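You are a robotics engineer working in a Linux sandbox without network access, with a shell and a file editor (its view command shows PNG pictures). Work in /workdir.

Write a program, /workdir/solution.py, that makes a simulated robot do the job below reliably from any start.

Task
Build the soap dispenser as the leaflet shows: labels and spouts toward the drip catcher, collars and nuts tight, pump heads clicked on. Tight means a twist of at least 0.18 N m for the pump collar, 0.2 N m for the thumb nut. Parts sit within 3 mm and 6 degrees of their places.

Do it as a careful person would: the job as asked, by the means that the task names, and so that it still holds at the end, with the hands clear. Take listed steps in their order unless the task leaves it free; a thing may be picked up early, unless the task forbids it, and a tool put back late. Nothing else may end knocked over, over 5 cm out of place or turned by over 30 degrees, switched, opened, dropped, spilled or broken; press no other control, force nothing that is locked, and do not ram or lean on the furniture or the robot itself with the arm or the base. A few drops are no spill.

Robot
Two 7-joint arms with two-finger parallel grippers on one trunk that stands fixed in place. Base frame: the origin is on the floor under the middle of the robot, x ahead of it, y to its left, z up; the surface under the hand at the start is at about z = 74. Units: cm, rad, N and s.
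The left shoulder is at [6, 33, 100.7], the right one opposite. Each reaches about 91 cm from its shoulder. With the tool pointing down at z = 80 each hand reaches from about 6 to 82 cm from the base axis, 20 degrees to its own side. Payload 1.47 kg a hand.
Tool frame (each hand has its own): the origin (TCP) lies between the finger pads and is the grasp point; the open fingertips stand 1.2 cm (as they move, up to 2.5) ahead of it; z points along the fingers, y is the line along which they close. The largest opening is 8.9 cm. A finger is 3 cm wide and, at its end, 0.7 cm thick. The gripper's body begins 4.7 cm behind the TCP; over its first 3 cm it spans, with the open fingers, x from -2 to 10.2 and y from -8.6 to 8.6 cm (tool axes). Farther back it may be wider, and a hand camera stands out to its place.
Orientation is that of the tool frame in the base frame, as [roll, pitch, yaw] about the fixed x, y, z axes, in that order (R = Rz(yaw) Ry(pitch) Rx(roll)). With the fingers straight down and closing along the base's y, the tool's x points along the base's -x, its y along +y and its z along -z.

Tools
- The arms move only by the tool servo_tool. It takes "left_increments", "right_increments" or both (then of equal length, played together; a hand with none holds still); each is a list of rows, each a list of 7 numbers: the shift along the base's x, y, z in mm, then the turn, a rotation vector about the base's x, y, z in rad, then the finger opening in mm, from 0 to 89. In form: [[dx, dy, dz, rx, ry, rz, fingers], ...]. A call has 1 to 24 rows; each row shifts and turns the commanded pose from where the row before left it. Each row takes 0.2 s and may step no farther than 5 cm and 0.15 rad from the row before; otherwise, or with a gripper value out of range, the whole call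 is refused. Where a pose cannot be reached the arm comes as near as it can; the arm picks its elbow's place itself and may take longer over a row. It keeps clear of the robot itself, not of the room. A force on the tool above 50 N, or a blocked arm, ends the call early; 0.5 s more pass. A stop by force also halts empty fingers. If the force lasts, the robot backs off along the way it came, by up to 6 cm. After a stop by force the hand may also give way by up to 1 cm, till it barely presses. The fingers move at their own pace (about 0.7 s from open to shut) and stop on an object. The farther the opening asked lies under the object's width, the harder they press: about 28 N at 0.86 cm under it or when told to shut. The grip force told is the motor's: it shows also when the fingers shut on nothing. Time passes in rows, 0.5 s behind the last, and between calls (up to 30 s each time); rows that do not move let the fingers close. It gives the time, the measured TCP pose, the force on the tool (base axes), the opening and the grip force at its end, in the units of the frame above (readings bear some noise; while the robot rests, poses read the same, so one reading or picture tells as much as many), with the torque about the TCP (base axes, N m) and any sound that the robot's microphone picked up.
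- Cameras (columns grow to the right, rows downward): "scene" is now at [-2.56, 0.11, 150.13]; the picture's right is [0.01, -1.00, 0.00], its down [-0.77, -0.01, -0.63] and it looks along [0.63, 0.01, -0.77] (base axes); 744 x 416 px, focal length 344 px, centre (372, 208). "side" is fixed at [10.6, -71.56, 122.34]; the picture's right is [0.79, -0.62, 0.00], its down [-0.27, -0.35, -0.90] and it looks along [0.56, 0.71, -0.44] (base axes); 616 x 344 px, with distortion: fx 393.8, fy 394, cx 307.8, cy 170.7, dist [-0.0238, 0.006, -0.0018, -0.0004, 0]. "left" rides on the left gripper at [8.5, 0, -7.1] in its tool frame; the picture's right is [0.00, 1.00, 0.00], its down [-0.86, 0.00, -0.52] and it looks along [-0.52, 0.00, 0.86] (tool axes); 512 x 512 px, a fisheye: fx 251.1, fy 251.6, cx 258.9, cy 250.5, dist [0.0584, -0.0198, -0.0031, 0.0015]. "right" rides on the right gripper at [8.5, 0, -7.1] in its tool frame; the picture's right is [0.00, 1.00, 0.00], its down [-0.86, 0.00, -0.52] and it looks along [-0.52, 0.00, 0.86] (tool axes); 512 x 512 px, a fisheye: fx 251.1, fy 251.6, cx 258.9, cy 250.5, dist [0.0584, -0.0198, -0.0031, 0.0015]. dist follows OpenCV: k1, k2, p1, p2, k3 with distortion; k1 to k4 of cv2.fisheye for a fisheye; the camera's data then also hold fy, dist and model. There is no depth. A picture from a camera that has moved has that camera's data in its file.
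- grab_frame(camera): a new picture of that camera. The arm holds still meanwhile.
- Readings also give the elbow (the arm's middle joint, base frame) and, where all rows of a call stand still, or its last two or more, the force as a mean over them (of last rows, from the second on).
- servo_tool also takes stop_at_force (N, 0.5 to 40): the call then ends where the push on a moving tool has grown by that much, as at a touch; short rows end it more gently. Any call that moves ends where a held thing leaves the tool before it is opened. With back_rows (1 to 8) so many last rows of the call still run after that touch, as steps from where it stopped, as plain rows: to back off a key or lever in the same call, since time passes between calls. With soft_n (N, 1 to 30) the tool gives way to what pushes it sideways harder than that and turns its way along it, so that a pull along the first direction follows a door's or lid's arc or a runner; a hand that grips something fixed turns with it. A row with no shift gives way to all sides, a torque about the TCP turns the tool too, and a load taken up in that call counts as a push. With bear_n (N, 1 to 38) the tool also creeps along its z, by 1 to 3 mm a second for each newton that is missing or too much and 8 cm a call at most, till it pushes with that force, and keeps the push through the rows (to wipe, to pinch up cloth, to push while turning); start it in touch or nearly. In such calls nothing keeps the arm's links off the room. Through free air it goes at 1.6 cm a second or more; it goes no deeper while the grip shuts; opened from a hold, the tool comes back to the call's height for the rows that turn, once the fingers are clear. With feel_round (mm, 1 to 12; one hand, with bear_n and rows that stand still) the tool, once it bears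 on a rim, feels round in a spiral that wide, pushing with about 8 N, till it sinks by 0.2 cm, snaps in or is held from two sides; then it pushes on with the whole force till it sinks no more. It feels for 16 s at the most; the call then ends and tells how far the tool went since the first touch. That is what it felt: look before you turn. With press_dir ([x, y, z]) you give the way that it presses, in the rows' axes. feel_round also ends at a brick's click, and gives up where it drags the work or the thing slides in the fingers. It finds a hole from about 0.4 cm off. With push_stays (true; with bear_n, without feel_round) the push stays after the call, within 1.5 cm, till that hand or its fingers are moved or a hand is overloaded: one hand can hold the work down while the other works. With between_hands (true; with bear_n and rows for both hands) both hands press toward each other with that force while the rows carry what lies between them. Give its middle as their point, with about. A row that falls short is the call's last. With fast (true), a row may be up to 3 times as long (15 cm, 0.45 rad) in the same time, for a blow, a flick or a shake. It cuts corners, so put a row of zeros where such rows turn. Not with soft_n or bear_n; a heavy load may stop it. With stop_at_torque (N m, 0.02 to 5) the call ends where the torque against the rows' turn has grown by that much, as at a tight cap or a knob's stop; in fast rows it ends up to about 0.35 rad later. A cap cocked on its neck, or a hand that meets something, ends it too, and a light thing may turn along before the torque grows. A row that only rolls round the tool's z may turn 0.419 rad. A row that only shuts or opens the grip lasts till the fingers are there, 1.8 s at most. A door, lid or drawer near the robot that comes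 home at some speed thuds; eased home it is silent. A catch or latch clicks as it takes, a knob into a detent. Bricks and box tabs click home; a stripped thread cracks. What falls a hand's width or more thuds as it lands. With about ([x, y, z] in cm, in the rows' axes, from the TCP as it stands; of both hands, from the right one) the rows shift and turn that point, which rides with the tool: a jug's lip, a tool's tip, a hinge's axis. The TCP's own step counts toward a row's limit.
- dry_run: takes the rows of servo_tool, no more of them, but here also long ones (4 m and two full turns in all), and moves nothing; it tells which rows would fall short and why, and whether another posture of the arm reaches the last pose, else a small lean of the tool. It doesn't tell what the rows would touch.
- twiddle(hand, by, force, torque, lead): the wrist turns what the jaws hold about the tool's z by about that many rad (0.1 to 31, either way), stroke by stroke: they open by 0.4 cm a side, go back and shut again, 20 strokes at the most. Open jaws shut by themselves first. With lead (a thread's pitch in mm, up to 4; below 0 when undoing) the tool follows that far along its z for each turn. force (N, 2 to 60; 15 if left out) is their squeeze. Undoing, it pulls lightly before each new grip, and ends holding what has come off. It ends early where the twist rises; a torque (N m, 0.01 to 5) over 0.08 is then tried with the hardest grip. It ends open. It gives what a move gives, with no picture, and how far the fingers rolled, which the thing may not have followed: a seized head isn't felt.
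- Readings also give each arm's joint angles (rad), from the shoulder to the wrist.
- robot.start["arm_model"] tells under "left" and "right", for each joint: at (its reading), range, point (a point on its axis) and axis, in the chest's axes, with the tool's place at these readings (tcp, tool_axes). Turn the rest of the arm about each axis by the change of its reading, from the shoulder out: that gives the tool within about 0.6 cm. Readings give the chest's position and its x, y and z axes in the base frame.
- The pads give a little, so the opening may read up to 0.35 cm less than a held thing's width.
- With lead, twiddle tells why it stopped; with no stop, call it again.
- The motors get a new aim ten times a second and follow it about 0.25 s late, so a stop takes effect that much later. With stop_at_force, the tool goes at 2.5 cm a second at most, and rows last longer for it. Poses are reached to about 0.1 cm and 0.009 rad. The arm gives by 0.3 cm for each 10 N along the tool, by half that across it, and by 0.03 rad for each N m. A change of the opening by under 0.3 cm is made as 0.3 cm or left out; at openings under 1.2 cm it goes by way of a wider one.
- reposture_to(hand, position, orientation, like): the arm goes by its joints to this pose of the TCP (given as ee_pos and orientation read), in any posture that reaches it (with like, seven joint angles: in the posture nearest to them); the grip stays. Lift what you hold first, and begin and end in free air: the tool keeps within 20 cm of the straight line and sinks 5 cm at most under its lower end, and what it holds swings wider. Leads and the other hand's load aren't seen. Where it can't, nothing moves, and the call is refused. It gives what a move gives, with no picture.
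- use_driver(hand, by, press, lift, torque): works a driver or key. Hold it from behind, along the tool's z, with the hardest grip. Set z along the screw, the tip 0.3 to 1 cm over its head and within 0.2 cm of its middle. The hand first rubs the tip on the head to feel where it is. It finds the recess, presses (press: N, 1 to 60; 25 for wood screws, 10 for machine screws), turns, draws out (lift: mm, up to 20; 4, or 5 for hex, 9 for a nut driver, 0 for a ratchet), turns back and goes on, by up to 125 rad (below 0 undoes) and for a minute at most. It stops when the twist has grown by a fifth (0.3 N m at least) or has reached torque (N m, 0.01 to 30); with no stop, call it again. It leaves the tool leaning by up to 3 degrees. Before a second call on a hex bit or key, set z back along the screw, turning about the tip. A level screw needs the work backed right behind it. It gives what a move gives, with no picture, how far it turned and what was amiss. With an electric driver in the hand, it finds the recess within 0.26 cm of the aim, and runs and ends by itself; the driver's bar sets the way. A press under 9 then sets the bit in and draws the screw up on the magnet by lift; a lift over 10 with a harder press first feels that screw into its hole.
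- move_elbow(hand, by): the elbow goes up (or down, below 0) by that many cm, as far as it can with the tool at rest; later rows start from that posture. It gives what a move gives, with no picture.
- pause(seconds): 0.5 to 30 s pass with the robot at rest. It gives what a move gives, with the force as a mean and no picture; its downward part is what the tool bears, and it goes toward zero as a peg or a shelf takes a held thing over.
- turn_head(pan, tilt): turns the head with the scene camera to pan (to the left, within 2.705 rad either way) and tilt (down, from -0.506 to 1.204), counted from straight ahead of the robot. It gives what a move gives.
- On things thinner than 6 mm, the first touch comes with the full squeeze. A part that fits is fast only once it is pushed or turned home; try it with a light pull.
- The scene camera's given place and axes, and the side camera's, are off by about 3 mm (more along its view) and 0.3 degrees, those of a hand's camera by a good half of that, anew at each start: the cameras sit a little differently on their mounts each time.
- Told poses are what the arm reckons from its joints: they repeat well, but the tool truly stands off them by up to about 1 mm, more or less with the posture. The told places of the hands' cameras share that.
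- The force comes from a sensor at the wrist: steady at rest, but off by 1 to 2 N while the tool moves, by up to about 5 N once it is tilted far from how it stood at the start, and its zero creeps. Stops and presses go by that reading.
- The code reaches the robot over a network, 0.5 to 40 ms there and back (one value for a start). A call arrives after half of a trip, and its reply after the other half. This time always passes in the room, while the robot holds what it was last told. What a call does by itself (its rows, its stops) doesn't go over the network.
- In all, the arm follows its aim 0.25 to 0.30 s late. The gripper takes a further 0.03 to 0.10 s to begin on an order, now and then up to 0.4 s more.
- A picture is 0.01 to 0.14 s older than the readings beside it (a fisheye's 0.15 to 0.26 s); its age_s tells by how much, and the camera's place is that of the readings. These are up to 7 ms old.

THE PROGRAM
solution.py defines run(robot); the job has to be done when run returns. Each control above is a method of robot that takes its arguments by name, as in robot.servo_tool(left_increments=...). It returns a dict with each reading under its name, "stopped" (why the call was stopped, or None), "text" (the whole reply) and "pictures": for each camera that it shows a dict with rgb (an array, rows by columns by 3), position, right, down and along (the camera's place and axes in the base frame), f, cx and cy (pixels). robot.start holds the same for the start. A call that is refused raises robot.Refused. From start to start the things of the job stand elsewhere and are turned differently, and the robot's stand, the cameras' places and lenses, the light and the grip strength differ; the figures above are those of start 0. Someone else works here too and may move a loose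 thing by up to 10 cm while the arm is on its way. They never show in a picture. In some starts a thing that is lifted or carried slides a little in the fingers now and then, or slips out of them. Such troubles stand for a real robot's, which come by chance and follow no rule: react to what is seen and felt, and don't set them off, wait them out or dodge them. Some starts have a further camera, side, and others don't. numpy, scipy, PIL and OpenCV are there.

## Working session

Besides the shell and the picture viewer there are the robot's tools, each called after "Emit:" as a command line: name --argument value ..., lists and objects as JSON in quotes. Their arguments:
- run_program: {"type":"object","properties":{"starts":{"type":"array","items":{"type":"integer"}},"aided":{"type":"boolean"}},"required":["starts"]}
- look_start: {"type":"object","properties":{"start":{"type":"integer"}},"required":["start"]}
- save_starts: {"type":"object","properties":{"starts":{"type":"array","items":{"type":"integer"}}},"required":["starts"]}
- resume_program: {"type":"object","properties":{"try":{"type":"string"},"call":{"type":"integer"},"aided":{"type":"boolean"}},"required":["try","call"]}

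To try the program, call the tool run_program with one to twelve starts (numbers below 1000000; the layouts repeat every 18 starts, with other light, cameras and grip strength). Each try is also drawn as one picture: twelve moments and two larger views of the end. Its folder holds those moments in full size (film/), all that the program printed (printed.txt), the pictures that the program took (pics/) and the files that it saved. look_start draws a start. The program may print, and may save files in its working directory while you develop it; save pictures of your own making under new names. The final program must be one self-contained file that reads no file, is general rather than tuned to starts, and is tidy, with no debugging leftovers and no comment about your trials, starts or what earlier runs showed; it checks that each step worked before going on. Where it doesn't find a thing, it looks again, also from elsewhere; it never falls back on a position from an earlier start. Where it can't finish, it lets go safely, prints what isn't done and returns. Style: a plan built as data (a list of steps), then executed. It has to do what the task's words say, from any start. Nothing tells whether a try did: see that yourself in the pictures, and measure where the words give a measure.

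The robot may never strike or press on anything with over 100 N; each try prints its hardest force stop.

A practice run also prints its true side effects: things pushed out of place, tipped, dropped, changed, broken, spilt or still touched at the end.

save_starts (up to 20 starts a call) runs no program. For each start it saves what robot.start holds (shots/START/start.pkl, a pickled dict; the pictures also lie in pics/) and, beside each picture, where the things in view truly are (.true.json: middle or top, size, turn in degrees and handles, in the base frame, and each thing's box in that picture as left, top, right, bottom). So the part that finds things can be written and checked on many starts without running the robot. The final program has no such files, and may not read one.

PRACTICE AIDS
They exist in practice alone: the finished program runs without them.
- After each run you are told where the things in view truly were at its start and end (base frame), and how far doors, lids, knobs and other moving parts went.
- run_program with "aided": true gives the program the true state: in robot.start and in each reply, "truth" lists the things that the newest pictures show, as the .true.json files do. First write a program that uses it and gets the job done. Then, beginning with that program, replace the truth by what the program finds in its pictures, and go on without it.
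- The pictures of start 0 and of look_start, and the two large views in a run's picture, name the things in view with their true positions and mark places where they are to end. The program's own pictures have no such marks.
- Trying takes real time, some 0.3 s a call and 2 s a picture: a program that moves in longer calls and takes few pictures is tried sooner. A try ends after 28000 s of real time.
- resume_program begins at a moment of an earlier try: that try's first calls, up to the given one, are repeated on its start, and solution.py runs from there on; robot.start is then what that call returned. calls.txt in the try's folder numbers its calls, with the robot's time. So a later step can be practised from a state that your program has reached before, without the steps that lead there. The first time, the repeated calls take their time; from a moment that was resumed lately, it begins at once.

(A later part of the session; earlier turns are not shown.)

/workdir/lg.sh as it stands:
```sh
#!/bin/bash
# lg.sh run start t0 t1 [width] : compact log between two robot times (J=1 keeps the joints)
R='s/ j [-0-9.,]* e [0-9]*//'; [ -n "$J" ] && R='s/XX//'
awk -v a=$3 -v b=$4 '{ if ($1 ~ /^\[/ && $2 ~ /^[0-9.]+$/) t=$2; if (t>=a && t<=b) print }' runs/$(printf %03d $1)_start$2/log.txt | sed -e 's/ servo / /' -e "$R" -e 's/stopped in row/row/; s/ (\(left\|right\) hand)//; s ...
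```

View /workdir/v/a.png

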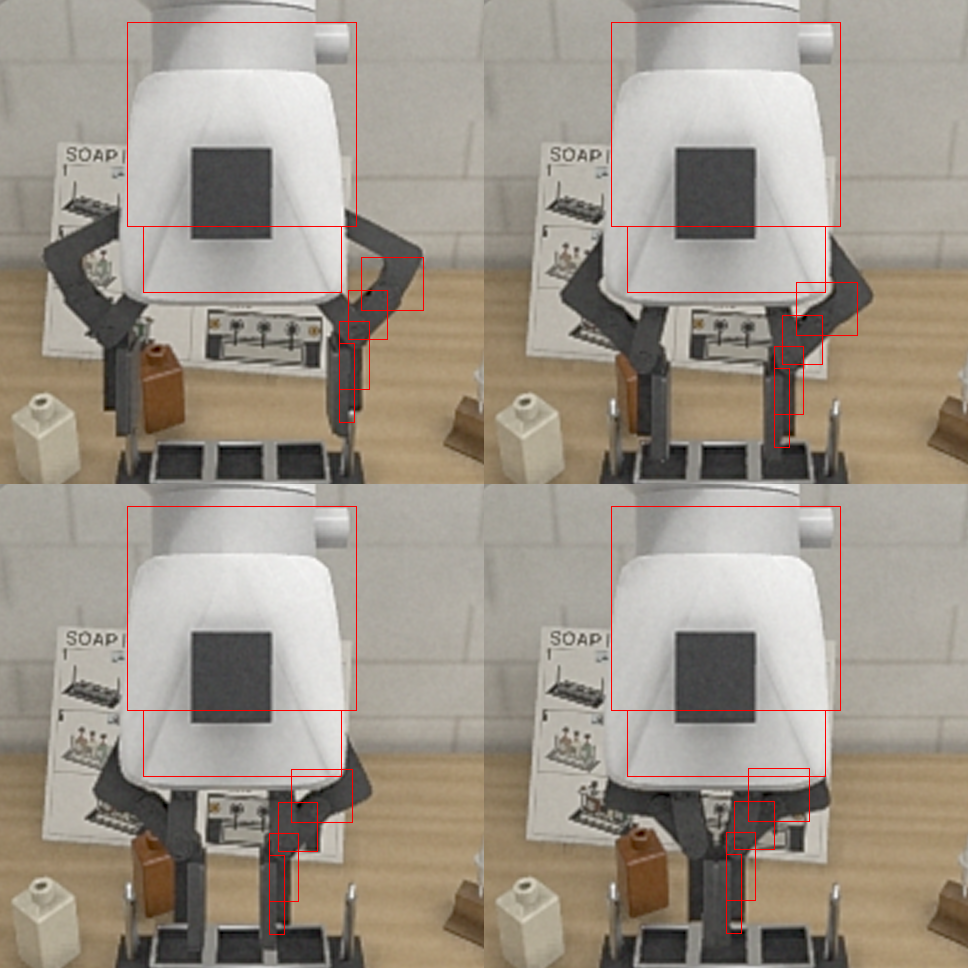

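```bash
cd /workdir && J=1 ./lg.sh 20 0 185 200 180 | grep -v look | tail -5; echo; J=1 ./lg.sh 20 11 730 742 180 | grep -v look| tail -4; echo; ./lg.sh 20 7 196 392 150 | grep -v "^  look" | grep -v "label shampoo False" | head -75
```

```text
192.3 r n3  p 40.79,24.56,76.88 a 92.8,0.1,0 F -0.4,-0.8,0.6 w 5.39 j 0.8,1,0.4,1.2,-0.4,1,-0.4 e 113
   pin shampoo True m0.67 s0.62 (40.88,22.81,74.00 y92.8 t0.0) TRUE [40.8, 23.7] z[74.0, 79.4] y93.0 t90
194.7 r n9  p 40.83,24.51,83.94 a 92.8,0.1,0 F 0,0,-2.6 w 5.39 j 0.8,0.9,0.4,1.2,-0.3,1.2,-0.4 e 116
199.5 r n24  p 38.7,20.26,84.92 a 62,85.4,-0.2 F 0.2,-0.3,-1.2 w 5.39 j 0.5,1.1,0.6,2.1,-0.2,-1.3,-0.5 e 110 the right forearm leant on something, up to 35 N hardest press of base,
## 199.5   again: row 22: the arm was blocked; the commanded pose is now the measured one

   held shampoo  (59.64,38.08,82.60 y145.6 t89.9) TRUE [56.9, 38.1] z[77.9, 88.9] y-90.0 t0
738.1 l n9  p 59.75,38.1,84.56 a -0.4,89.9,-0 F -0.7,-1.3,-2.8 w 5.4 j 0.9,1.6,-1,2.4,0.4,-1.6,1.3 e 96
741.4 l n20 stop=5 p 59.92,38.31,83.64 a -1,90.4,1.3 F -0.1,-1.4,-2.8 w 5.4 j 0.9,1.7,-1,2.3,0.5,-1.6,1.2 e 95 the left wrist leant on something, up to 58 N hardest press of base, 
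## 741.4   again: row 9: the arm was blocked (hand on something outside); the commanded pose is now the measured one

197.0 l n5  p 56.96,58.41,83.37 a -48.2,35.1,0.3 F -0.1,0.2,0.6 w 7.0
201.0 l n17 stop=6 p 56.97,58.44,77.4 a -48.1,34.8,-0.1 F -0.1,0.3,0.4 w 7.0
   lower over 0.03 goal [56.93 58.42 77.37]
   pin shampoo True m0.82 s0.69 (58.37,56.74,74.00 y131.8 t0.0) TRUE [57.8, 57.3] z[74.0, 79.4] y132.0 t90
202.4 l n3  p 56.97,58.45,77.39 a -48.1,34.7,-0.2 F -0.4,0.5,0.7 w 5.4
   pin shampoo True m0.82 s0.62 (58.44,56.77,74.00 y131.7 t0.0) TRUE [57.9, 57.3] z[74.0, 79.4] y132.0 t90
204.9 l n9  p 56.99,58.45,84.37 a -48.1,34.7,-0.2 F 0,0.2,-2.5 w 5.4
210.3 l n24  p 44.49,52.54,84.89 a 21.6,-45.5,-0.2 F 0.5,-0.3,-1.6 w 5.4
212.0 l n6  p 42.99,51.76,84.87 a 29.8,-55.1,0 F 0.5,-0.6,-1.5 w 5.4
   sinking FALLEN[SHAMPOO] 0.05
   held shampoo  (40.06,50.07,82.63 y169.0 t89.8) TRUE [42.4, 51.3] z[78.1, 89.1] y-151.0 t0
214.5 l n9  p 45.53,53.35,84.9 a 30.4,-55.5,0.3 F 0.5,-0.4,-1.6 w 5.4
218.5 l n20 stop=5 p 45.56,53.34,80.78 a 30.4,-55.5,0.1 F 0.2,-0.5,1.2 w 5.4 row 17: TOUCH
   lower over -0.11 goal [45.61 53.38 80.89]
219.9 l n3  p 45.56,53.34,80.77 a 30.4,-55.5,0.1 F 0.5,-0.6,1.3 w 6.96
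222.5 l n10  p 45.54,53.32,87.77 a 30.4,-55.5,0.1 F 0.7,-0.6,1 w 6.96
   confirm shampoo m0.30 s1.00 (45.00,53.00,74.00 y-150.0 t0.0) -> (45.15,53.07,74.00 y-148.7 t0.0) TRUE [45.0, 52.9] z[74.0, 85.0] y-150.0 t0
   base m0.00 s0.00 (70.09,-4.94,74.00 y-0.0 t0.0)
227.6 l n21  p 40.71,70.28,92.93 a -4.6,-0,0 F 0.2,0,0 w 6.96
228.9 l n3  p 40.71,70.28,92.93 a -4.6,-0,0 F 0.1,0,0.1 w 8.84
   label shampoo True (45.15,53.07,74.00 y-148.7 t0.0) TRUE [45.0, 52.9] z[74.0, 85.0] y-150.0 t0
   find_label shampoo True 0.2s
   plan shampoo 0.0s 2.0 l True (70.09,2.06,75.20 y-0.0 t0.0) [121.   8.   0.] -90
234.4 l n24  p 45.2,53,93.2 a 121.1,8.2,-0.2 F 0.2,-0.1,-0.2 w 4.4
235.2 l n1  p 45.2,53,93.19 a 121.1,8.2,-0.2 F 0.2,-0.1,-0.1 w 4.4
   pin shampoo True m0.80 s1.00 (44.98,52.97,74.00 y-150.0 t0.0) TRUE [45.0, 52.9] z[74.0, 85.0] y-150.0 t0
236.8 l n5  p 45.01,52.87,92.16 a 120.1,8.2,-0.2 F 0.2,-0.1,0.1 w 4.4
240.8 l n17 stop=6 p 45.04,52.86,86.16 a 120,8,0.1 F 0.3,-0.3,0 w 4.4
   lower over -0.01 goal [45.02 52.91 86.17]
   pin shampoo True m0.73 s0.87 (45.00,52.92,74.00 y-150.0 t0.0) TRUE [45.0, 52.9] z[74.0, 85.0] y-150.0 t0
242.5 l n3  p 45.04,52.86,86.18 a 120,8,0 F 0.3,-0.3,-0.1 w 2.4
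   pin shampoo True m0.73 s0.70 (45.00,52.93,74.00 y-150.0 t0.0) TRUE [45.0, 52.9] z[74.0, 85.0] y-150.0 t0
244.9 l n9  p 45.04,52.84,93.18 a 120,8,0.1 F 0.3,-0.3,-2.6 w 2.4
247.1 l n24  p 48.61,41.04,93.2 a 70.8,8.1,0.2 F 0.4,-0.2,-0.2 w 0.0 row 8: the held thing left the tool
## 247.1   again: it slipped out of the fingers
248.4 l n3  p 48.61,41.02,93.2 a 70.7,8.1,0.2 F 0.1,-0.1,-0.2 w 1.48
252.6 l n18  p 40.41,39.88,97.86 a 11.2,15.7,-0 F 0.2,-0.1,-0.3 w 1.48
254.4 l n3  p 40.41,39.88,97.86 a 11.2,15.7,-0 F 0.2,0,-0.2 w 8.88
   refind shampoo True  1s (47.58,44.67,74.00 y-3.2 t0.0) TRUE [47.5, 44.6] z[74.0, 85.0] y176.0 t0
258.4 l n13  p 31.12,55.14,90.43 a 23.7,20.1,0 F -0.1,0.1,0.1 w 8.88
262.3 l n16  p 51.48,27.81,92.91 a 28.9,0.1,-0.1 F 0.2,0.1,0 w 8.88
   label shampoo True (47.58,44.67,74.00 y176.8 t0.0) TRUE [47.5, 44.6] z[74.0, 85.0] y176.0 t0
   find_label shampoo True 0.2s
   plan shampoo 0.0s 1.5 l True (70.09,2.06,75.20 y-0.0 t0.0) [97.  8.  0.] -80
266.6 l n18  p 47.66,44.58,93.23 a 96.9,7.9,0 F 0.4,-0.1,0 w 4.4
   pin shampoo True m0.77 s1.00 (47.53,44.70,74.00 y176.1 t0.0) TRUE [47.5, 44.6] z[74.0, 85.0] y176.0 t0
268.2 l n5  p 47.54,44.66,92.24 a 96.1,7.9,-0 F 0.4,0,0 w 4.4
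272.4 l n18 stop=6 p 47.54,44.62,86.12 a 96.2,7.9,0.1 F 0.1,0,-0.1 w 4.4
   lower over -0.05 goal [47.54 44.63 86.17]
   pin shampoo True m0.75 s0.87 (47.50,44.71,74.00 y176.0 t0.0) TRUE [47.5, 44.6] z[74.0, 85.0] y176.0 t0
273.8 l n3  p 47.53,44.61,86.12 a 96.1,7.9,0.1 F -0.4,-0.2,0 w 2.48
   pin shampoo True m0.80 s0.70 (47.51,44.70,74.00 y176.0 t0.0) TRUE [47.5, 44.6] z[74.0, 85.0] y176.0 t0
275.6 l n9  p 47.58,44.66,93.22 a 96.1,7.9,0 F 0.3,-0.1,-0.4 w 0.0 row 7: the held thing left the tool
## 275.6   again: it slipped out of the fingers
276.9 l n3  p 47.57,44.65,93.22 a 96.1,7.9,0 F 0.4,-0.1,-0.2 w 1.48
281.5 l n20  p 39.53,42.99,97.86 a 16.7,15.7,-0 F 0.2,0.2,-0.2 w 1.48
283.3 l n3  p 39.53,43,97.86 a 16.7,15.7,-0 F 0.1,0,0 w 8.84
   refind shampoo True FALLEN 1s (53.53,44.52,74.00 y-1.5 t0.0) TRUE [54.3, 44.5] z[74.0, 79.4] y179.0 t90
   plan shampoo 0.4s 3.8 l False (52.67,38.00,78.66 y0.0 t90.0) [-2.  0.  0.] 0
288.1 l n15  p 55.35,44.49,83.88 a -1.6,-0.1,-0.2 F 0.4,0.1,0 w 6.96
   pin shampoo True m0.69 s1.00 (53.39,44.61,74.00 y-1.2 t0.0) TRUE [54.3, 44.5] z[74.0, 79.4] y179.0 t90
289.7 l n5  p 55.14,44.61,82.96 a -1.1,-0.1,-0.1 F 0.4,0.2,0.2 w 6.96
293.9 l n18 stop=6 p 55.18,44.6,76.9 a -1.1,-0.1,-0.1 F 0.4,0.2,0 w 6.96
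   lower over -0.01 goal [55.19 44.58 76.91]
   pin shampoo True m0.66 s0.72 (53.40,44.67,74.00 y-1.2 t0.0) TRUE [54.3, 44.5] z[74.0, 79.4] y179.0 t90
296.1 l n3  p 55.16,44.62,76.9 a -1.1,-0.1,-0.1 F 0.3,0.1,1.5 w 5.4
   pin shampoo True m0.65 s0.64 (53.37,44.65,74.00 y-1.2 t0.0) TRUE [54.3, 44.5] z[74.0, 79.4] y179.0 t90
298.6 l n9  p 55.16,44.6,83.91 a -1.1,-0.1,-0.1 F 0.2,-0.1,-2.7 w 5.4
303.5 l n20  p 46.72,37.93,84.45 a -0.2,89.9,0 F -0.1,0.2,-1.9 w 5.4
   sinking FALLEN[SHAMPOO] 0.14
   held shampoo  (49.62,37.92,82.66 y-71.1 t90.0) TRUE [47.0, 37.8] z[78.1, 89.2] y-180.0 t0
305.3 l n6  p 49.76,37.99,84.44 a -0.2,89.9,-0 F -0.2,0.1,-2.1 w 5.4
309.2 l n19 stop=5 p 49.79,38.06,80.33 a -0.1,89.7,-0.1 F -0.3,0.7,0.9 w 5.4 row 17: TOUCH
   lower over -0.12 goal [49.77 38.01 80.45]
310.6 l n3  p 49.79,38.06,80.32 a -0.2,89.8,-0.1 F -0.1,0.1,0.7 w 6.96
```

```bash
cd /workdir && ./lg.sh 20 0 525 542 150 | grep -v "^  look" | tail -12;  ./lg.sh 20 7 600 620 150 | grep -v "^  look" | tail -10; grep -h "refind pump" runs/020_start*/log.txt | head -3
```

```text
529.9 l n24  p 56.55,-5.94,106 a -156.1,1,0 F 0.3,0.4,-0.2 w 3.25 hardest press of base, trunk or arm so far: 34 N
533.1 l n13  p 57.49,-9.31,83.6 a -165.8,0,-0.1 F 0.1,0.3,0.1 w 3.25 hardest press of base, trunk or arm so far: 34 N
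   pin pump tube True m0.88 s1.00 (53.59,-10.29,74.00 y14.3 t0.0) TRUE [53.7, -10.2] z[72.6, 77.2] y-174.0 t84
534.8 l n5  p 57.48,-9.32,82.7 a -165.8,0,-0.1 F -0.1,0.2,0.1 w 3.25 hardest press of base, trunk or arm so far: 34 N
539.0 l n18 stop=6 p 57.5,-9.33,76.63 a -165.8,0,-0.1 F -0.2,0.2,-0.2 w 3.25 hardest press of base, trunk or arm so far: 34 N
   lower over -0.02 goal [57.47 -9.3  76.65]
   pin pump tube True m0.86 s0.97 (53.58,-10.27,74.00 y14.3 t0.0) TRUE [53.7, -10.2] z[72.6, 77.2] y-174.0 t84
540.7 l n3  p 57.5,-9.32,76.63 a -165.8,0,-0.1 F 0,0.3,0 w 2.33 hardest press of base, trunk or arm so far: 34 N
## 540.7   again: the fingers didn't shut on it
542.0 l n3  p 57.49,-9.32,76.63 a -165.8,0,-0.1 F 0.2,0.1,-0.1 w 3.81 hardest press of base, trunk or arm so far: 34 N
## 606.8 put the body wash tube in place
   plan pump tube 0.1s 2.8 r True (70.98,-11.70,83.34 y15.0 t84.4) [79.  0. -0.] 15
611.7 r n20  p 53.25,-4.35,83.6 a 79.1,-0.1,-0.1 F -0.5,1,0.5 w 3.16
   pin pump tube True m0.70 s1.00 (52.54,-8.14,74.00 y79.1 t0.0) TRUE [52.5, -8.2] z[72.6, 77.2] y-93.0 t84
613.4 r n5  p 53.28,-4.23,82.7 a 79.1,-0.1,-0.1 F -0.5,1.1,0.6 w 3.16
617.5 r n18 stop=6 p 53.26,-4.23,76.66 a 79.1,-0.2,-0.1 F -0.8,0.9,0.5 w 3.16
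   lower over 0.01 goal [53.29 -4.22 76.65]
   pin pump tube True m0.74 s1.00 (52.52,-8.18,74.00 y79.1 t0.0) TRUE [52.5, -8.2] z[72.6, 77.2] y-93.0 t84
619.0 r n3  p 53.27,-4.23,76.67 a 79.1,-0.2,-0.1 F -0.7,1,0.4 w 2.32
## 619.0   again: the fingers didn't shut on it
   refind pump tube True FALLEN 2s (53.55,-10.17,74.00 y14.2 t0.0) TRUE [53.7, -10.2] z[72.6, 77.2] y-174.0 t84
   refind pump tube True FALLEN 2s (53.57,-10.23,74.00 y13.8 t0.0) TRUE [53.7, -10.3] z[72.6, 77.2] y-174.0 t84
   refind pump tube True FALLEN 2s (53.57,-10.35,74.00 y13.2 t0.0) TRUE [53.7, -10.4] z[72.6, 77.2] y-175.0 t84
```

```bash
cd /workdir && wc -l src/*.py && cat build.sh && cat src/a_geom.py src/b_shape.py src/c_view.py
```

```text
   75 src/a_geom.py
  166 src/b_shape.py
  191 src/c_view.py
  157 src/d_parts.py
  126 src/e_find.py
  164 src/f_hand.py
  170 src/g_world.py
  143 src/h_plan.py
  145 src/i_arm.py
  489 src/j_job.py
   50 src/k_main.py
 1876 total
#!/bin/bash
cd /workdir; cat src/[a-k]_*.py > solution.py; [ "$1" = d ] && cat debug.py >> solution.py; [ -n "$2" ] && cat $2 >> solution.py; python -c "import ast;ast.parse(open('solution.py').read())" && wc -l solution.py
import copy
import math
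from contextlib import suppress
from dataclasses import dataclass, field, replace
from functools import cache, cached_property
from itertools import product

import cv2
import numpy as np
from scipy.spatial.transform import Rotation

rad = math.radians
UP = np.array([0.0, 0.0, 1.0])
TABLE = 74.0
BENCH = (22.0, 102.0, -72.0, 72.0)


# ---------------------------------------------------------------- frames

def turn(vector):
    return Rotation.from_rotvec(vector).as_matrix()


def turn_between(new, old):
    return Rotation.from_matrix(new[:3, :3] @ old[:3, :3].T).as_rotvec()


def frame(position, rotation):
    out = np.eye(4)
    out[:3, :3], out[:3, 3] = rotation, position
    return out


def upright(x, y, z, yaw=0.0):
    return frame((x, y, z), turn(UP * yaw))


def apply(pose, points):
    return np.asarray(points, float) @ pose[:3, :3].T + pose[:3, 3]


def inverse(pose):
    return np.linalg.inv(pose)


def moved(pose, twist):
    """The pose shifted by twist[:3] and turned about its own origin by twist[3:]."""
    return frame(pose[:3, 3] + twist[:3], turn(twist[3:]) @ pose[:3, :3])


def shifted(poses, shift):
    out = np.array(poses)
    out[..., :3, 3] += shift
    return out


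def yaw_of(pose):
    return math.atan2(pose[1, 0], pose[0, 0])


def heading(angle):
    return np.array([math.cos(angle), math.sin(angle), 0.0])


def bearing(vector):
    return math.atan2(vector[1], vector[0])


def wrap(angle, period=2 * math.pi):
    return (angle + period / 2) % period - period / 2


def apart(a, b):
    """The level distance between two poses."""
    return math.hypot(*(a[:2, 3] - b[:2, 3]))


# ---------------------------------------------------------------- shapes

def box_points(low, high, spacing):
    """Points all over the faces of a box."""
    axes = [np.linspace(a, b, math.ceil((b - a) / spacing) + 1) for a, b in zip(low, high)]
    points = np.stack(np.meshgrid(*axes), -1).reshape(-1, 3)
    return points[((points == low) | (points == high)).any(1)]


@dataclass(frozen=True)
class Prism:
    """An upright prism on a rectangle with rounded corners; a cylinder if they take it all."""
    half_x: float
    half_y: float
    corner: float
    foot: float
    top: float
    x: float = 0.0
    y: float = 0.0

    def gap(self, points):
        """Level distance from the wall, below 0 inside."""
        q = np.abs(points[..., :2] - (self.x, self.y)) - (self.half_x, self.half_y) + self.corner
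        return np.linalg.norm(np.maximum(q, 0), axis=-1) + np.minimum(q.max(-1), 0) - self.corner

    def holds(self, points, slack):
        z = points[..., 2]
        return (self.gap(points) < slack) & (z > self.foot - slack) & (z < self.top + slack)

    def distance(self, points, margin):
        """How near the nearest point comes to the prism, widened by the margin."""
        level = self.gap(points) - margin
        height = np.maximum(self.foot - points[:, 2], points[:, 2] - self.top)
        return (np.hypot(np.maximum(level, 0), np.maximum(height, 0))
                + np.minimum(np.maximum(level, height), 0)).min()

    def skin(self):
        points = box_points((-self.half_x, -self.half_y, self.foot), (self.half_x, self.half_y, self.top), 1.4)
        if self.corner == self.half_x:
            points[:, :2] /= np.maximum(np.hypot(*points[:, :2].T) / self.corner, 1)[:, None]
        return points + (self.x, self.y, 0)

    def rim(self, z, inside=0):
        """Edge samples (point, direction, sign) round the wall; inside: +1 lighter, -1 darker."""
        if self.corner == self.half_x == self.half_y:
            angles = np.linspace(0, 2 * math.pi, int(10 + 12 * self.corner), endpoint=False)
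            rows = [(*(self.corner * heading(a)), *heading(a + math.pi / 2)) for a in angles]
        else:
            rows = []
            for side in range(4):
                out, half = (self.half_x, self.half_y)[::-1 if side % 2 else 1]
                half -= self.corner + min(0.3, half / 2)
                normal, along = heading(side * math.pi / 2), heading((side + 1) * math.pi / 2)
                rows += [(*(out * normal + s * along), *along)
                         for s in np.linspace(-half, half, int(2 + 3.5 * math.sqrt(half)))]
        return np.column_stack([rows, np.full(len(rows), inside)]) + (self.x, self.y, z, 0, 0, 0, 0)

    def flanks(self, eye):
        """Edge samples on the two upright outlines that are seen from the eye."""
        if self.gap(eye) < 0.1:
            return np.zeros((0, 7))
        angles = np.linspace(0.01, 2 * math.pi, 72)
        normals = np.column_stack([np.cos(angles), np.sin(angles)])
        core = np.array([self.half_x, self.half_y]) - self.corner
        wall = np.sign(normals) * core + normals * self.corner + (self.x, self.y)
        sight = np.arctan2(*(wall - eye[:2]).T[::-1]) - bearing((self.x, self.y) - eye[:2])
        height = self.top - self.foot
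        levels = self.foot + height * np.linspace(0.15, 0.85, int(1 + 2.5 * math.sqrt(height)))
        return np.array([(*wall[pick(wrap(sight))], z, 0, 0, 1, 0)
                         for pick in (np.argmin, np.argmax) for z in levels])


class Pebble(Prism):
    """A box that is rounded along all its edges."""

    @cached_property
    def core(self):
        half = np.array([self.half_x, self.half_y, (self.top - self.foot) / 2])
        return np.array([self.x, self.y, self.foot + half[2]]), half - self.corner

    def holds(self, points, slack):
        middle, half = self.core
        return np.linalg.norm(np.maximum(np.abs(points - middle) - half, 0), axis=-1) < self.corner + slack

    def flanks(self, eye):
        """Edge samples all round the outline that is seen from the eye."""
        (middle, half), rows = self.core, []
        for axis, first, second, side in product(range(3), *[(-1, 1)] * 3):
            along, u, v = np.roll(np.eye(3), -axis, 0) * [[1], [first], [second]]
            edge = middle + half * (u + v)
            sight = (eye - edge) @ np.array([u, v]).T
            angle = wrap(bearing(sight) + side * math.acos(min(1.0, self.corner / np.linalg.norm(sight))))
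            if 0 <= angle <= math.pi / 2:
                edge = edge + self.corner * (u * math.cos(angle) + v * math.sin(angle))
                rows += [(*(edge + s * half * along), *along, 0) for s in np.linspace(-0.95, 0.95, 9)]
        return np.reshape(rows, (-1, 7))


def cylinder(radius, foot, top, x=0.0, y=0.0):
    return Prism(radius, radius, radius, foot, top, x, y)


def block(half_x, half_y, foot, top, x=0.0, y=0.0):
    return Prism(half_x, half_y, 0.0, foot, top, x, y)


def hidden(points, eye, solids):
    """Which points lie behind one of the solids."""
    ways = (eye - points)[..., None, :]
    steps = np.r_[np.geomspace(0.15, 2, 10), np.arange(2.6, 22, 0.7)][:, None]
    line = points[..., None, :] + ways * np.minimum(steps / np.linalg.norm(ways, axis=-1, keepdims=True), 1)
    out = np.zeros(points.shape[:-1], bool)
    for solid in solids:
        out |= solid.holds(line, -0.03).any(-1)
    return out


@dataclass(frozen=True, eq=False)
class Shape:
    """Solids with their edges, in a frame at the middle of the thing's foot."""
    solids: tuple
    rims: tuple
    outlined: tuple = ()
    opaque: bool = True
    soft_rims: tuple = ()      # good for finding the thing, too soft to measure by

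    @cached_property
    def skin(self):
        return np.vstack([solid.skin() for solid in self.solids])

    @cached_property
    def radius(self):
        return np.hypot(*self.skin[:, :2].T).max()

    @cached_property
    def height(self):
        return self.skin[:, 2].max()

    def edges(self, eye):
        rows = np.vstack([*self.rims, *(self.solids[i].flanks(eye) for i in self.outlined)])
        return rows[~hidden(rows[:, :3], eye, self.solids)] if self.opaque else rows


@dataclass(frozen=True, eq=False)
class Tipped(Shape):
    """A shape that has fallen over: the standing one's frame has this attitude in a level frame."""
    standing: Shape = None
    attitude: np.ndarray = None

    @cached_property
    def skin(self):
        return apply(self.attitude, self.standing.skin)

    def edges(self, eye):
        rows = self.standing.edges(apply(inverse(self.attitude), eye))
        return np.column_stack([apply(self.attitude, rows[:, :3]), rows[:, 3:6] @ self.attitude[:3, :3].T, rows[:, 6]])


def tipped(shape, attitude):
    skins = [apply(attitude, solid.skin()) for solid in shape.solids]
    solids = tuple(block(*(high - low)[:2] / 2, low[2], high[2], *(high + low)[:2] / 2)
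                   for low, high in ((skin.min(0), skin.max(0)) for skin in skins))
    fallen = Tipped(solids, (), standing=shape, attitude=attitude)
    return replace(fallen, rims=(fallen.edges(200 * UP),))


# ---------------------------------------------------------------- pictures

def fingertip(opening):
    """How far the fingertips stand ahead of the TCP."""
    return math.sqrt(5.5 ** 2 - (opening / 2 - 0.9) ** 2) - 3.0


def finger_boxes(opening):
    """Boxes (low and high corner, tool frame) round the pad, the finger and the link on the +y side."""
    y, z = opening / 2, fingertip(opening)
    return [((-1.45, y, z - 3.6), (1.45, y + 0.7, z)),
            ((-1.0, y, z - 4.6), (1.0, y + 1.35, z - 1.5)),
            ((-1.2, y + 0.4, z - 6.0), (1.2, y + 2.2, z - 3.8)),
            ((-1.2, y + 1.0, z - 7.5), (1.2, y + 3.8, z - 5.1))]


def finger_outline():
    """The straight edges of the wide open fingers that their own camera sees against the room."""
    lines = (((-1.0, 4.44, 1.095), (1.0, 4.44, 1.095), 6), ((-1.395, 4.44, -1.8), (-1.395, 4.44, 0.6), 6),
             ((1.45, 4.75, 1.2), (1.45, 5.0, 1.2), 2), ((1.45, 5.274, 0.9), (1.45, 5.274, -0.1), 3),
             ((1.45, 5.361, -0.8), (1.45, 5.361, -2.1), 4))
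    rows = np.array([(*point, *np.sign(np.subtract(end, start)), 1)
                     for start, end, count in lines for point in np.linspace(start, end, count)])
    return Shape((), (rows, rows * (1, -1, 1, 1, -1, 1, -1)), opaque=False)


def grid(area, cell, z):
    """Points at height z that cover the area (least x, most x, least y, most y)."""
    xs, ys = np.meshgrid(np.arange(*area[:2], cell), np.arange(*area[2:], cell), indexing="ij")
    return np.dstack([xs, ys, np.full_like(xs, z)])


def corners(low, high):
    return np.array([(x, y, z) for x in (low[0], high[0]) for y in (low[1], high[1])
                     for z in (low[2], high[2])])


class View:
    """A picture and its camera; for a hand's camera also the tool pose and the finger opening."""

    def __init__(self, picture, tool=None, opening=None):
        self.rgb = np.asarray(picture["rgb"], np.float32)
        u, _, vt = np.linalg.svd(np.array([picture["right"], picture["down"], picture["along"]]).T)
        self.told = self.pose = frame(picture["position"], u @ vt)
        self.focal = np.array([picture["f"], picture.get("fy", picture["f"])])
        self.centre = np.array([picture["cx"], picture["cy"]]) - 0.5
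        self.fisheye = picture["dist"] if picture.get("model") == "fisheye" else None
        self.tool, self.screens = tool, ()
        self.clear = self.room_mask(opening)
        self.colours = self.relative_colours()

    @property
    def eye(self):
        return self.pose[:3, 3]

    def remount(self, correction):
        self.pose = self.told @ correction
        return self

    def past(self, screens):
        """The same view, blind wherever one of these (pose, solids) stands in the way."""
        twin = copy.copy(self)
        twin.screens = screens
        return twin

    def unmasked(self):
        twin = copy.copy(self)
        twin.clear = np.ones_like(self.clear)
        return twin

    def project(self, points):
        q = (points - self.eye) @ self.pose[:3, :3]
        if self.fisheye is None:
            return q[..., :2] / np.maximum(q[..., 2:], 1e-3) * self.focal + self.centre
        off = np.hypot(q[..., 0], q[..., 1]) + 1e-9
        angle = np.minimum(np.arctan2(off, q[..., 2]), 1.5)
        bent = angle * np.polyval([*self.fisheye[::-1], 1], angle ** 2)
        return q[..., :2] * (bent / off)[..., None] * self.focal + self.centre

    def room_mask(self, opening):
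        """1 where the picture shows the room, 0 on the hand itself and outside the lens's circle."""
        mask = np.ones(self.rgb.shape[:2], np.uint8)
        if self.tool is not None:
            rows, cols = np.indices(mask.shape)
            mask[np.hypot(cols - self.centre[0], rows - self.centre[1]) > 1.1 * self.focal[0]] = 0
            body = self.project(apply(self.tool, [(3.6, 0, -5.0)]))[0]
            mask[int(body[1]):] = 0
            for box in finger_boxes(opening):
                for side in (1, -1):
                    outline = self.project(apply(self.tool, corners(*box) * (1, side, 1)))
                    cv2.fillConvexPoly(mask, cv2.convexHull(outline.round().astype(np.int32)), 0)
        return cv2.erode(mask, np.ones((5, 5), np.uint8), borderValue=0).astype(np.float32)

    def relative_colours(self):
        """Brightness, redness and blueness of each pixel, as logs against the table's wood."""
        logs = np.log(self.rgb + 4)
        image = np.dstack([logs.mean(2), logs[..., 0] - logs[..., 1], logs[..., 2] - logs[..., 1]])
        bench = grid(BENCH, 1.5, TABLE)
        found = self.sample(image, self.project(bench))[self.sees(bench)]
        wood = np.median(found, 0)
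        for _ in range(3):
            off = np.linalg.norm(found[:, 1:] - wood[1:], axis=1)
            wood = np.median(found[off <= max(0.12, np.percentile(off, 20))], 0)
        return image - wood

    def sees(self, points):
        seen = self.sample(self.clear, self.project(points)) > 0.99
        for pose, solids in self.screens:
            back = inverse(pose)
            seen &= ~hidden(apply(back, points), apply(back, self.eye), solids)
        return seen

    def worth(self, points):
        """How much the view tells of level faces at these points: about 1 from 30 cm above."""
        sight = self.eye - points
        return (self.sample(self.clear, self.project(points))
                * 900 * np.maximum(sight[..., 2], 0) / np.linalg.norm(sight, axis=-1) ** 3)

    @staticmethod
    def sample(image, pixels, mode=cv2.INTER_LINEAR):
        pixels = np.asarray(pixels, np.float32)
        out = cv2.remap(image, pixels.reshape(len(pixels), -1, 2), None, mode)
        return out.reshape(pixels.shape[:-1] + image.shape[2:])

    def find_edges(self, shape, pose, reach):
        """Look for the shape's edges within reach pixels of where the pose puts them.

        Gives the points, their normals in the picture, how far off each edge lies and its strength.
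        """
        rows = shape.edges(apply(inverse(pose), self.eye))
        points = apply(pose, rows[:, :3])
        pixels = self.project(points)
        along = self.project(apply(pose, rows[:, :3] + 0.01 * rows[:, 3:6])) - pixels
        along /= np.linalg.norm(along, axis=1, keepdims=True) + 1e-12
        normals = np.column_stack([along[:, 1], -along[:, 0]])
        steps = np.arange(-reach - 1, reach + 1.01, 0.25)
        line = pixels[:, None] + steps[:, None] * normals[:, None]
        left, middle, right = (self.sample(self.rgb, line + k * along[:, None], cv2.INTER_CUBIC)
                               for k in (-1, 0, 1))
        profile = (left + middle + right) / 3
        level = profile.mean((1, 2), keepdims=True) + 50
        slope = (profile[:, 4:] - profile[:, :-4]) / level
        askew = np.sqrt((((right - left) / (2 * level))[:, 3:-3] ** 2).mean(2))
        sign = rows[:, 6:]
        size = np.where(sign == 0, np.sqrt((slope ** 2).mean(2)), np.maximum(sign * slope.mean(2), 0))
        before, here, after = size[:, :-2], size[:, 1:-1], size[:, 2:]
        steps = steps[3:-3]
        merit = here * (here >= before) * (here >= after) * np.exp(-0.5 * (steps / reach) ** 2)
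        best = np.arange(len(rows)), merit.argmax(1)
        bend = before[best] - 2 * here[best] + after[best] - 1e-9
        offsets = steps[best[1]] + 0.25 * np.clip(0.5 * (before[best] - after[best]) / bend, -1, 1)
        strength = (np.clip((here[best] - 0.012) / 0.05, 0, 1) * (merit[best] > 0)
                    / (1 + (2 * askew[best] / (here[best] + 0.02)) ** 4))
        seen = self.sees(points)
        return points[seen], normals[seen], offsets[seen], strength[seen]

    def drift(self, points, normals, twists, origin):
        """Pixels that each edge moves along its normal for a unit of each twist about the origin."""
        shifts = twists[:, None, :3] + np.cross(twists[:, None, 3:], points - origin)
        return ((self.project(points + 1e-4 * shifts) - self.project(points)) * normals).sum(2).T / 1e-4


def robust_step(slopes, offsets, strength, reach, state, spread):
    """The change of state that best explains the edge offsets, with a prior of this spread."""
    step = np.zeros(len(state))
    for width in np.geomspace(reach, max(0.4, reach / 5), 8):
        weight = 0.4 * strength / (1 + ((offsets - slopes @ step) / width) ** 2) ** 2
        step = np.linalg.solve((slopes.T * weight) @ slopes + np.diag(spread ** -2.0),
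                               (slopes.T * weight) @ offsets - state / spread ** 2)
    return step


def fit(shape, pose, views, twists, spread, reaches=(6, 4, 2.5, 2)):
    """Move the pose by the given twists till the shape's edges lie on those in the views."""
    state, spread = np.zeros(len(twists)), np.array(spread, float)
    for reach in reaches:
        now = moved(pose, state @ twists)
        found = [view.find_edges(shape, now, reach) for view in views]
        slopes = np.vstack([view.drift(*f[:2], twists, now[:3, 3]) for view, f in zip(views, found)])
        offsets, strength = (np.concatenate([f[i] for f in found]) for i in (2, 3))
        state += robust_step(slopes, offsets, strength, reach, state, spread)
    return moved(pose, state @ twists)


def support(shape, pose, view):
    """The share of the shape's edges that the view bears out, and the share that it could show."""
    _, _, offsets, strength = view.find_edges(shape, pose, 2)
    count = len(shape.edges(apply(inverse(pose), view.eye)))
    return (strength * np.exp(-0.5 * (offsets / 0.9) ** 2)).sum() / max(len(offsets), 1), len(offsets) / count
```

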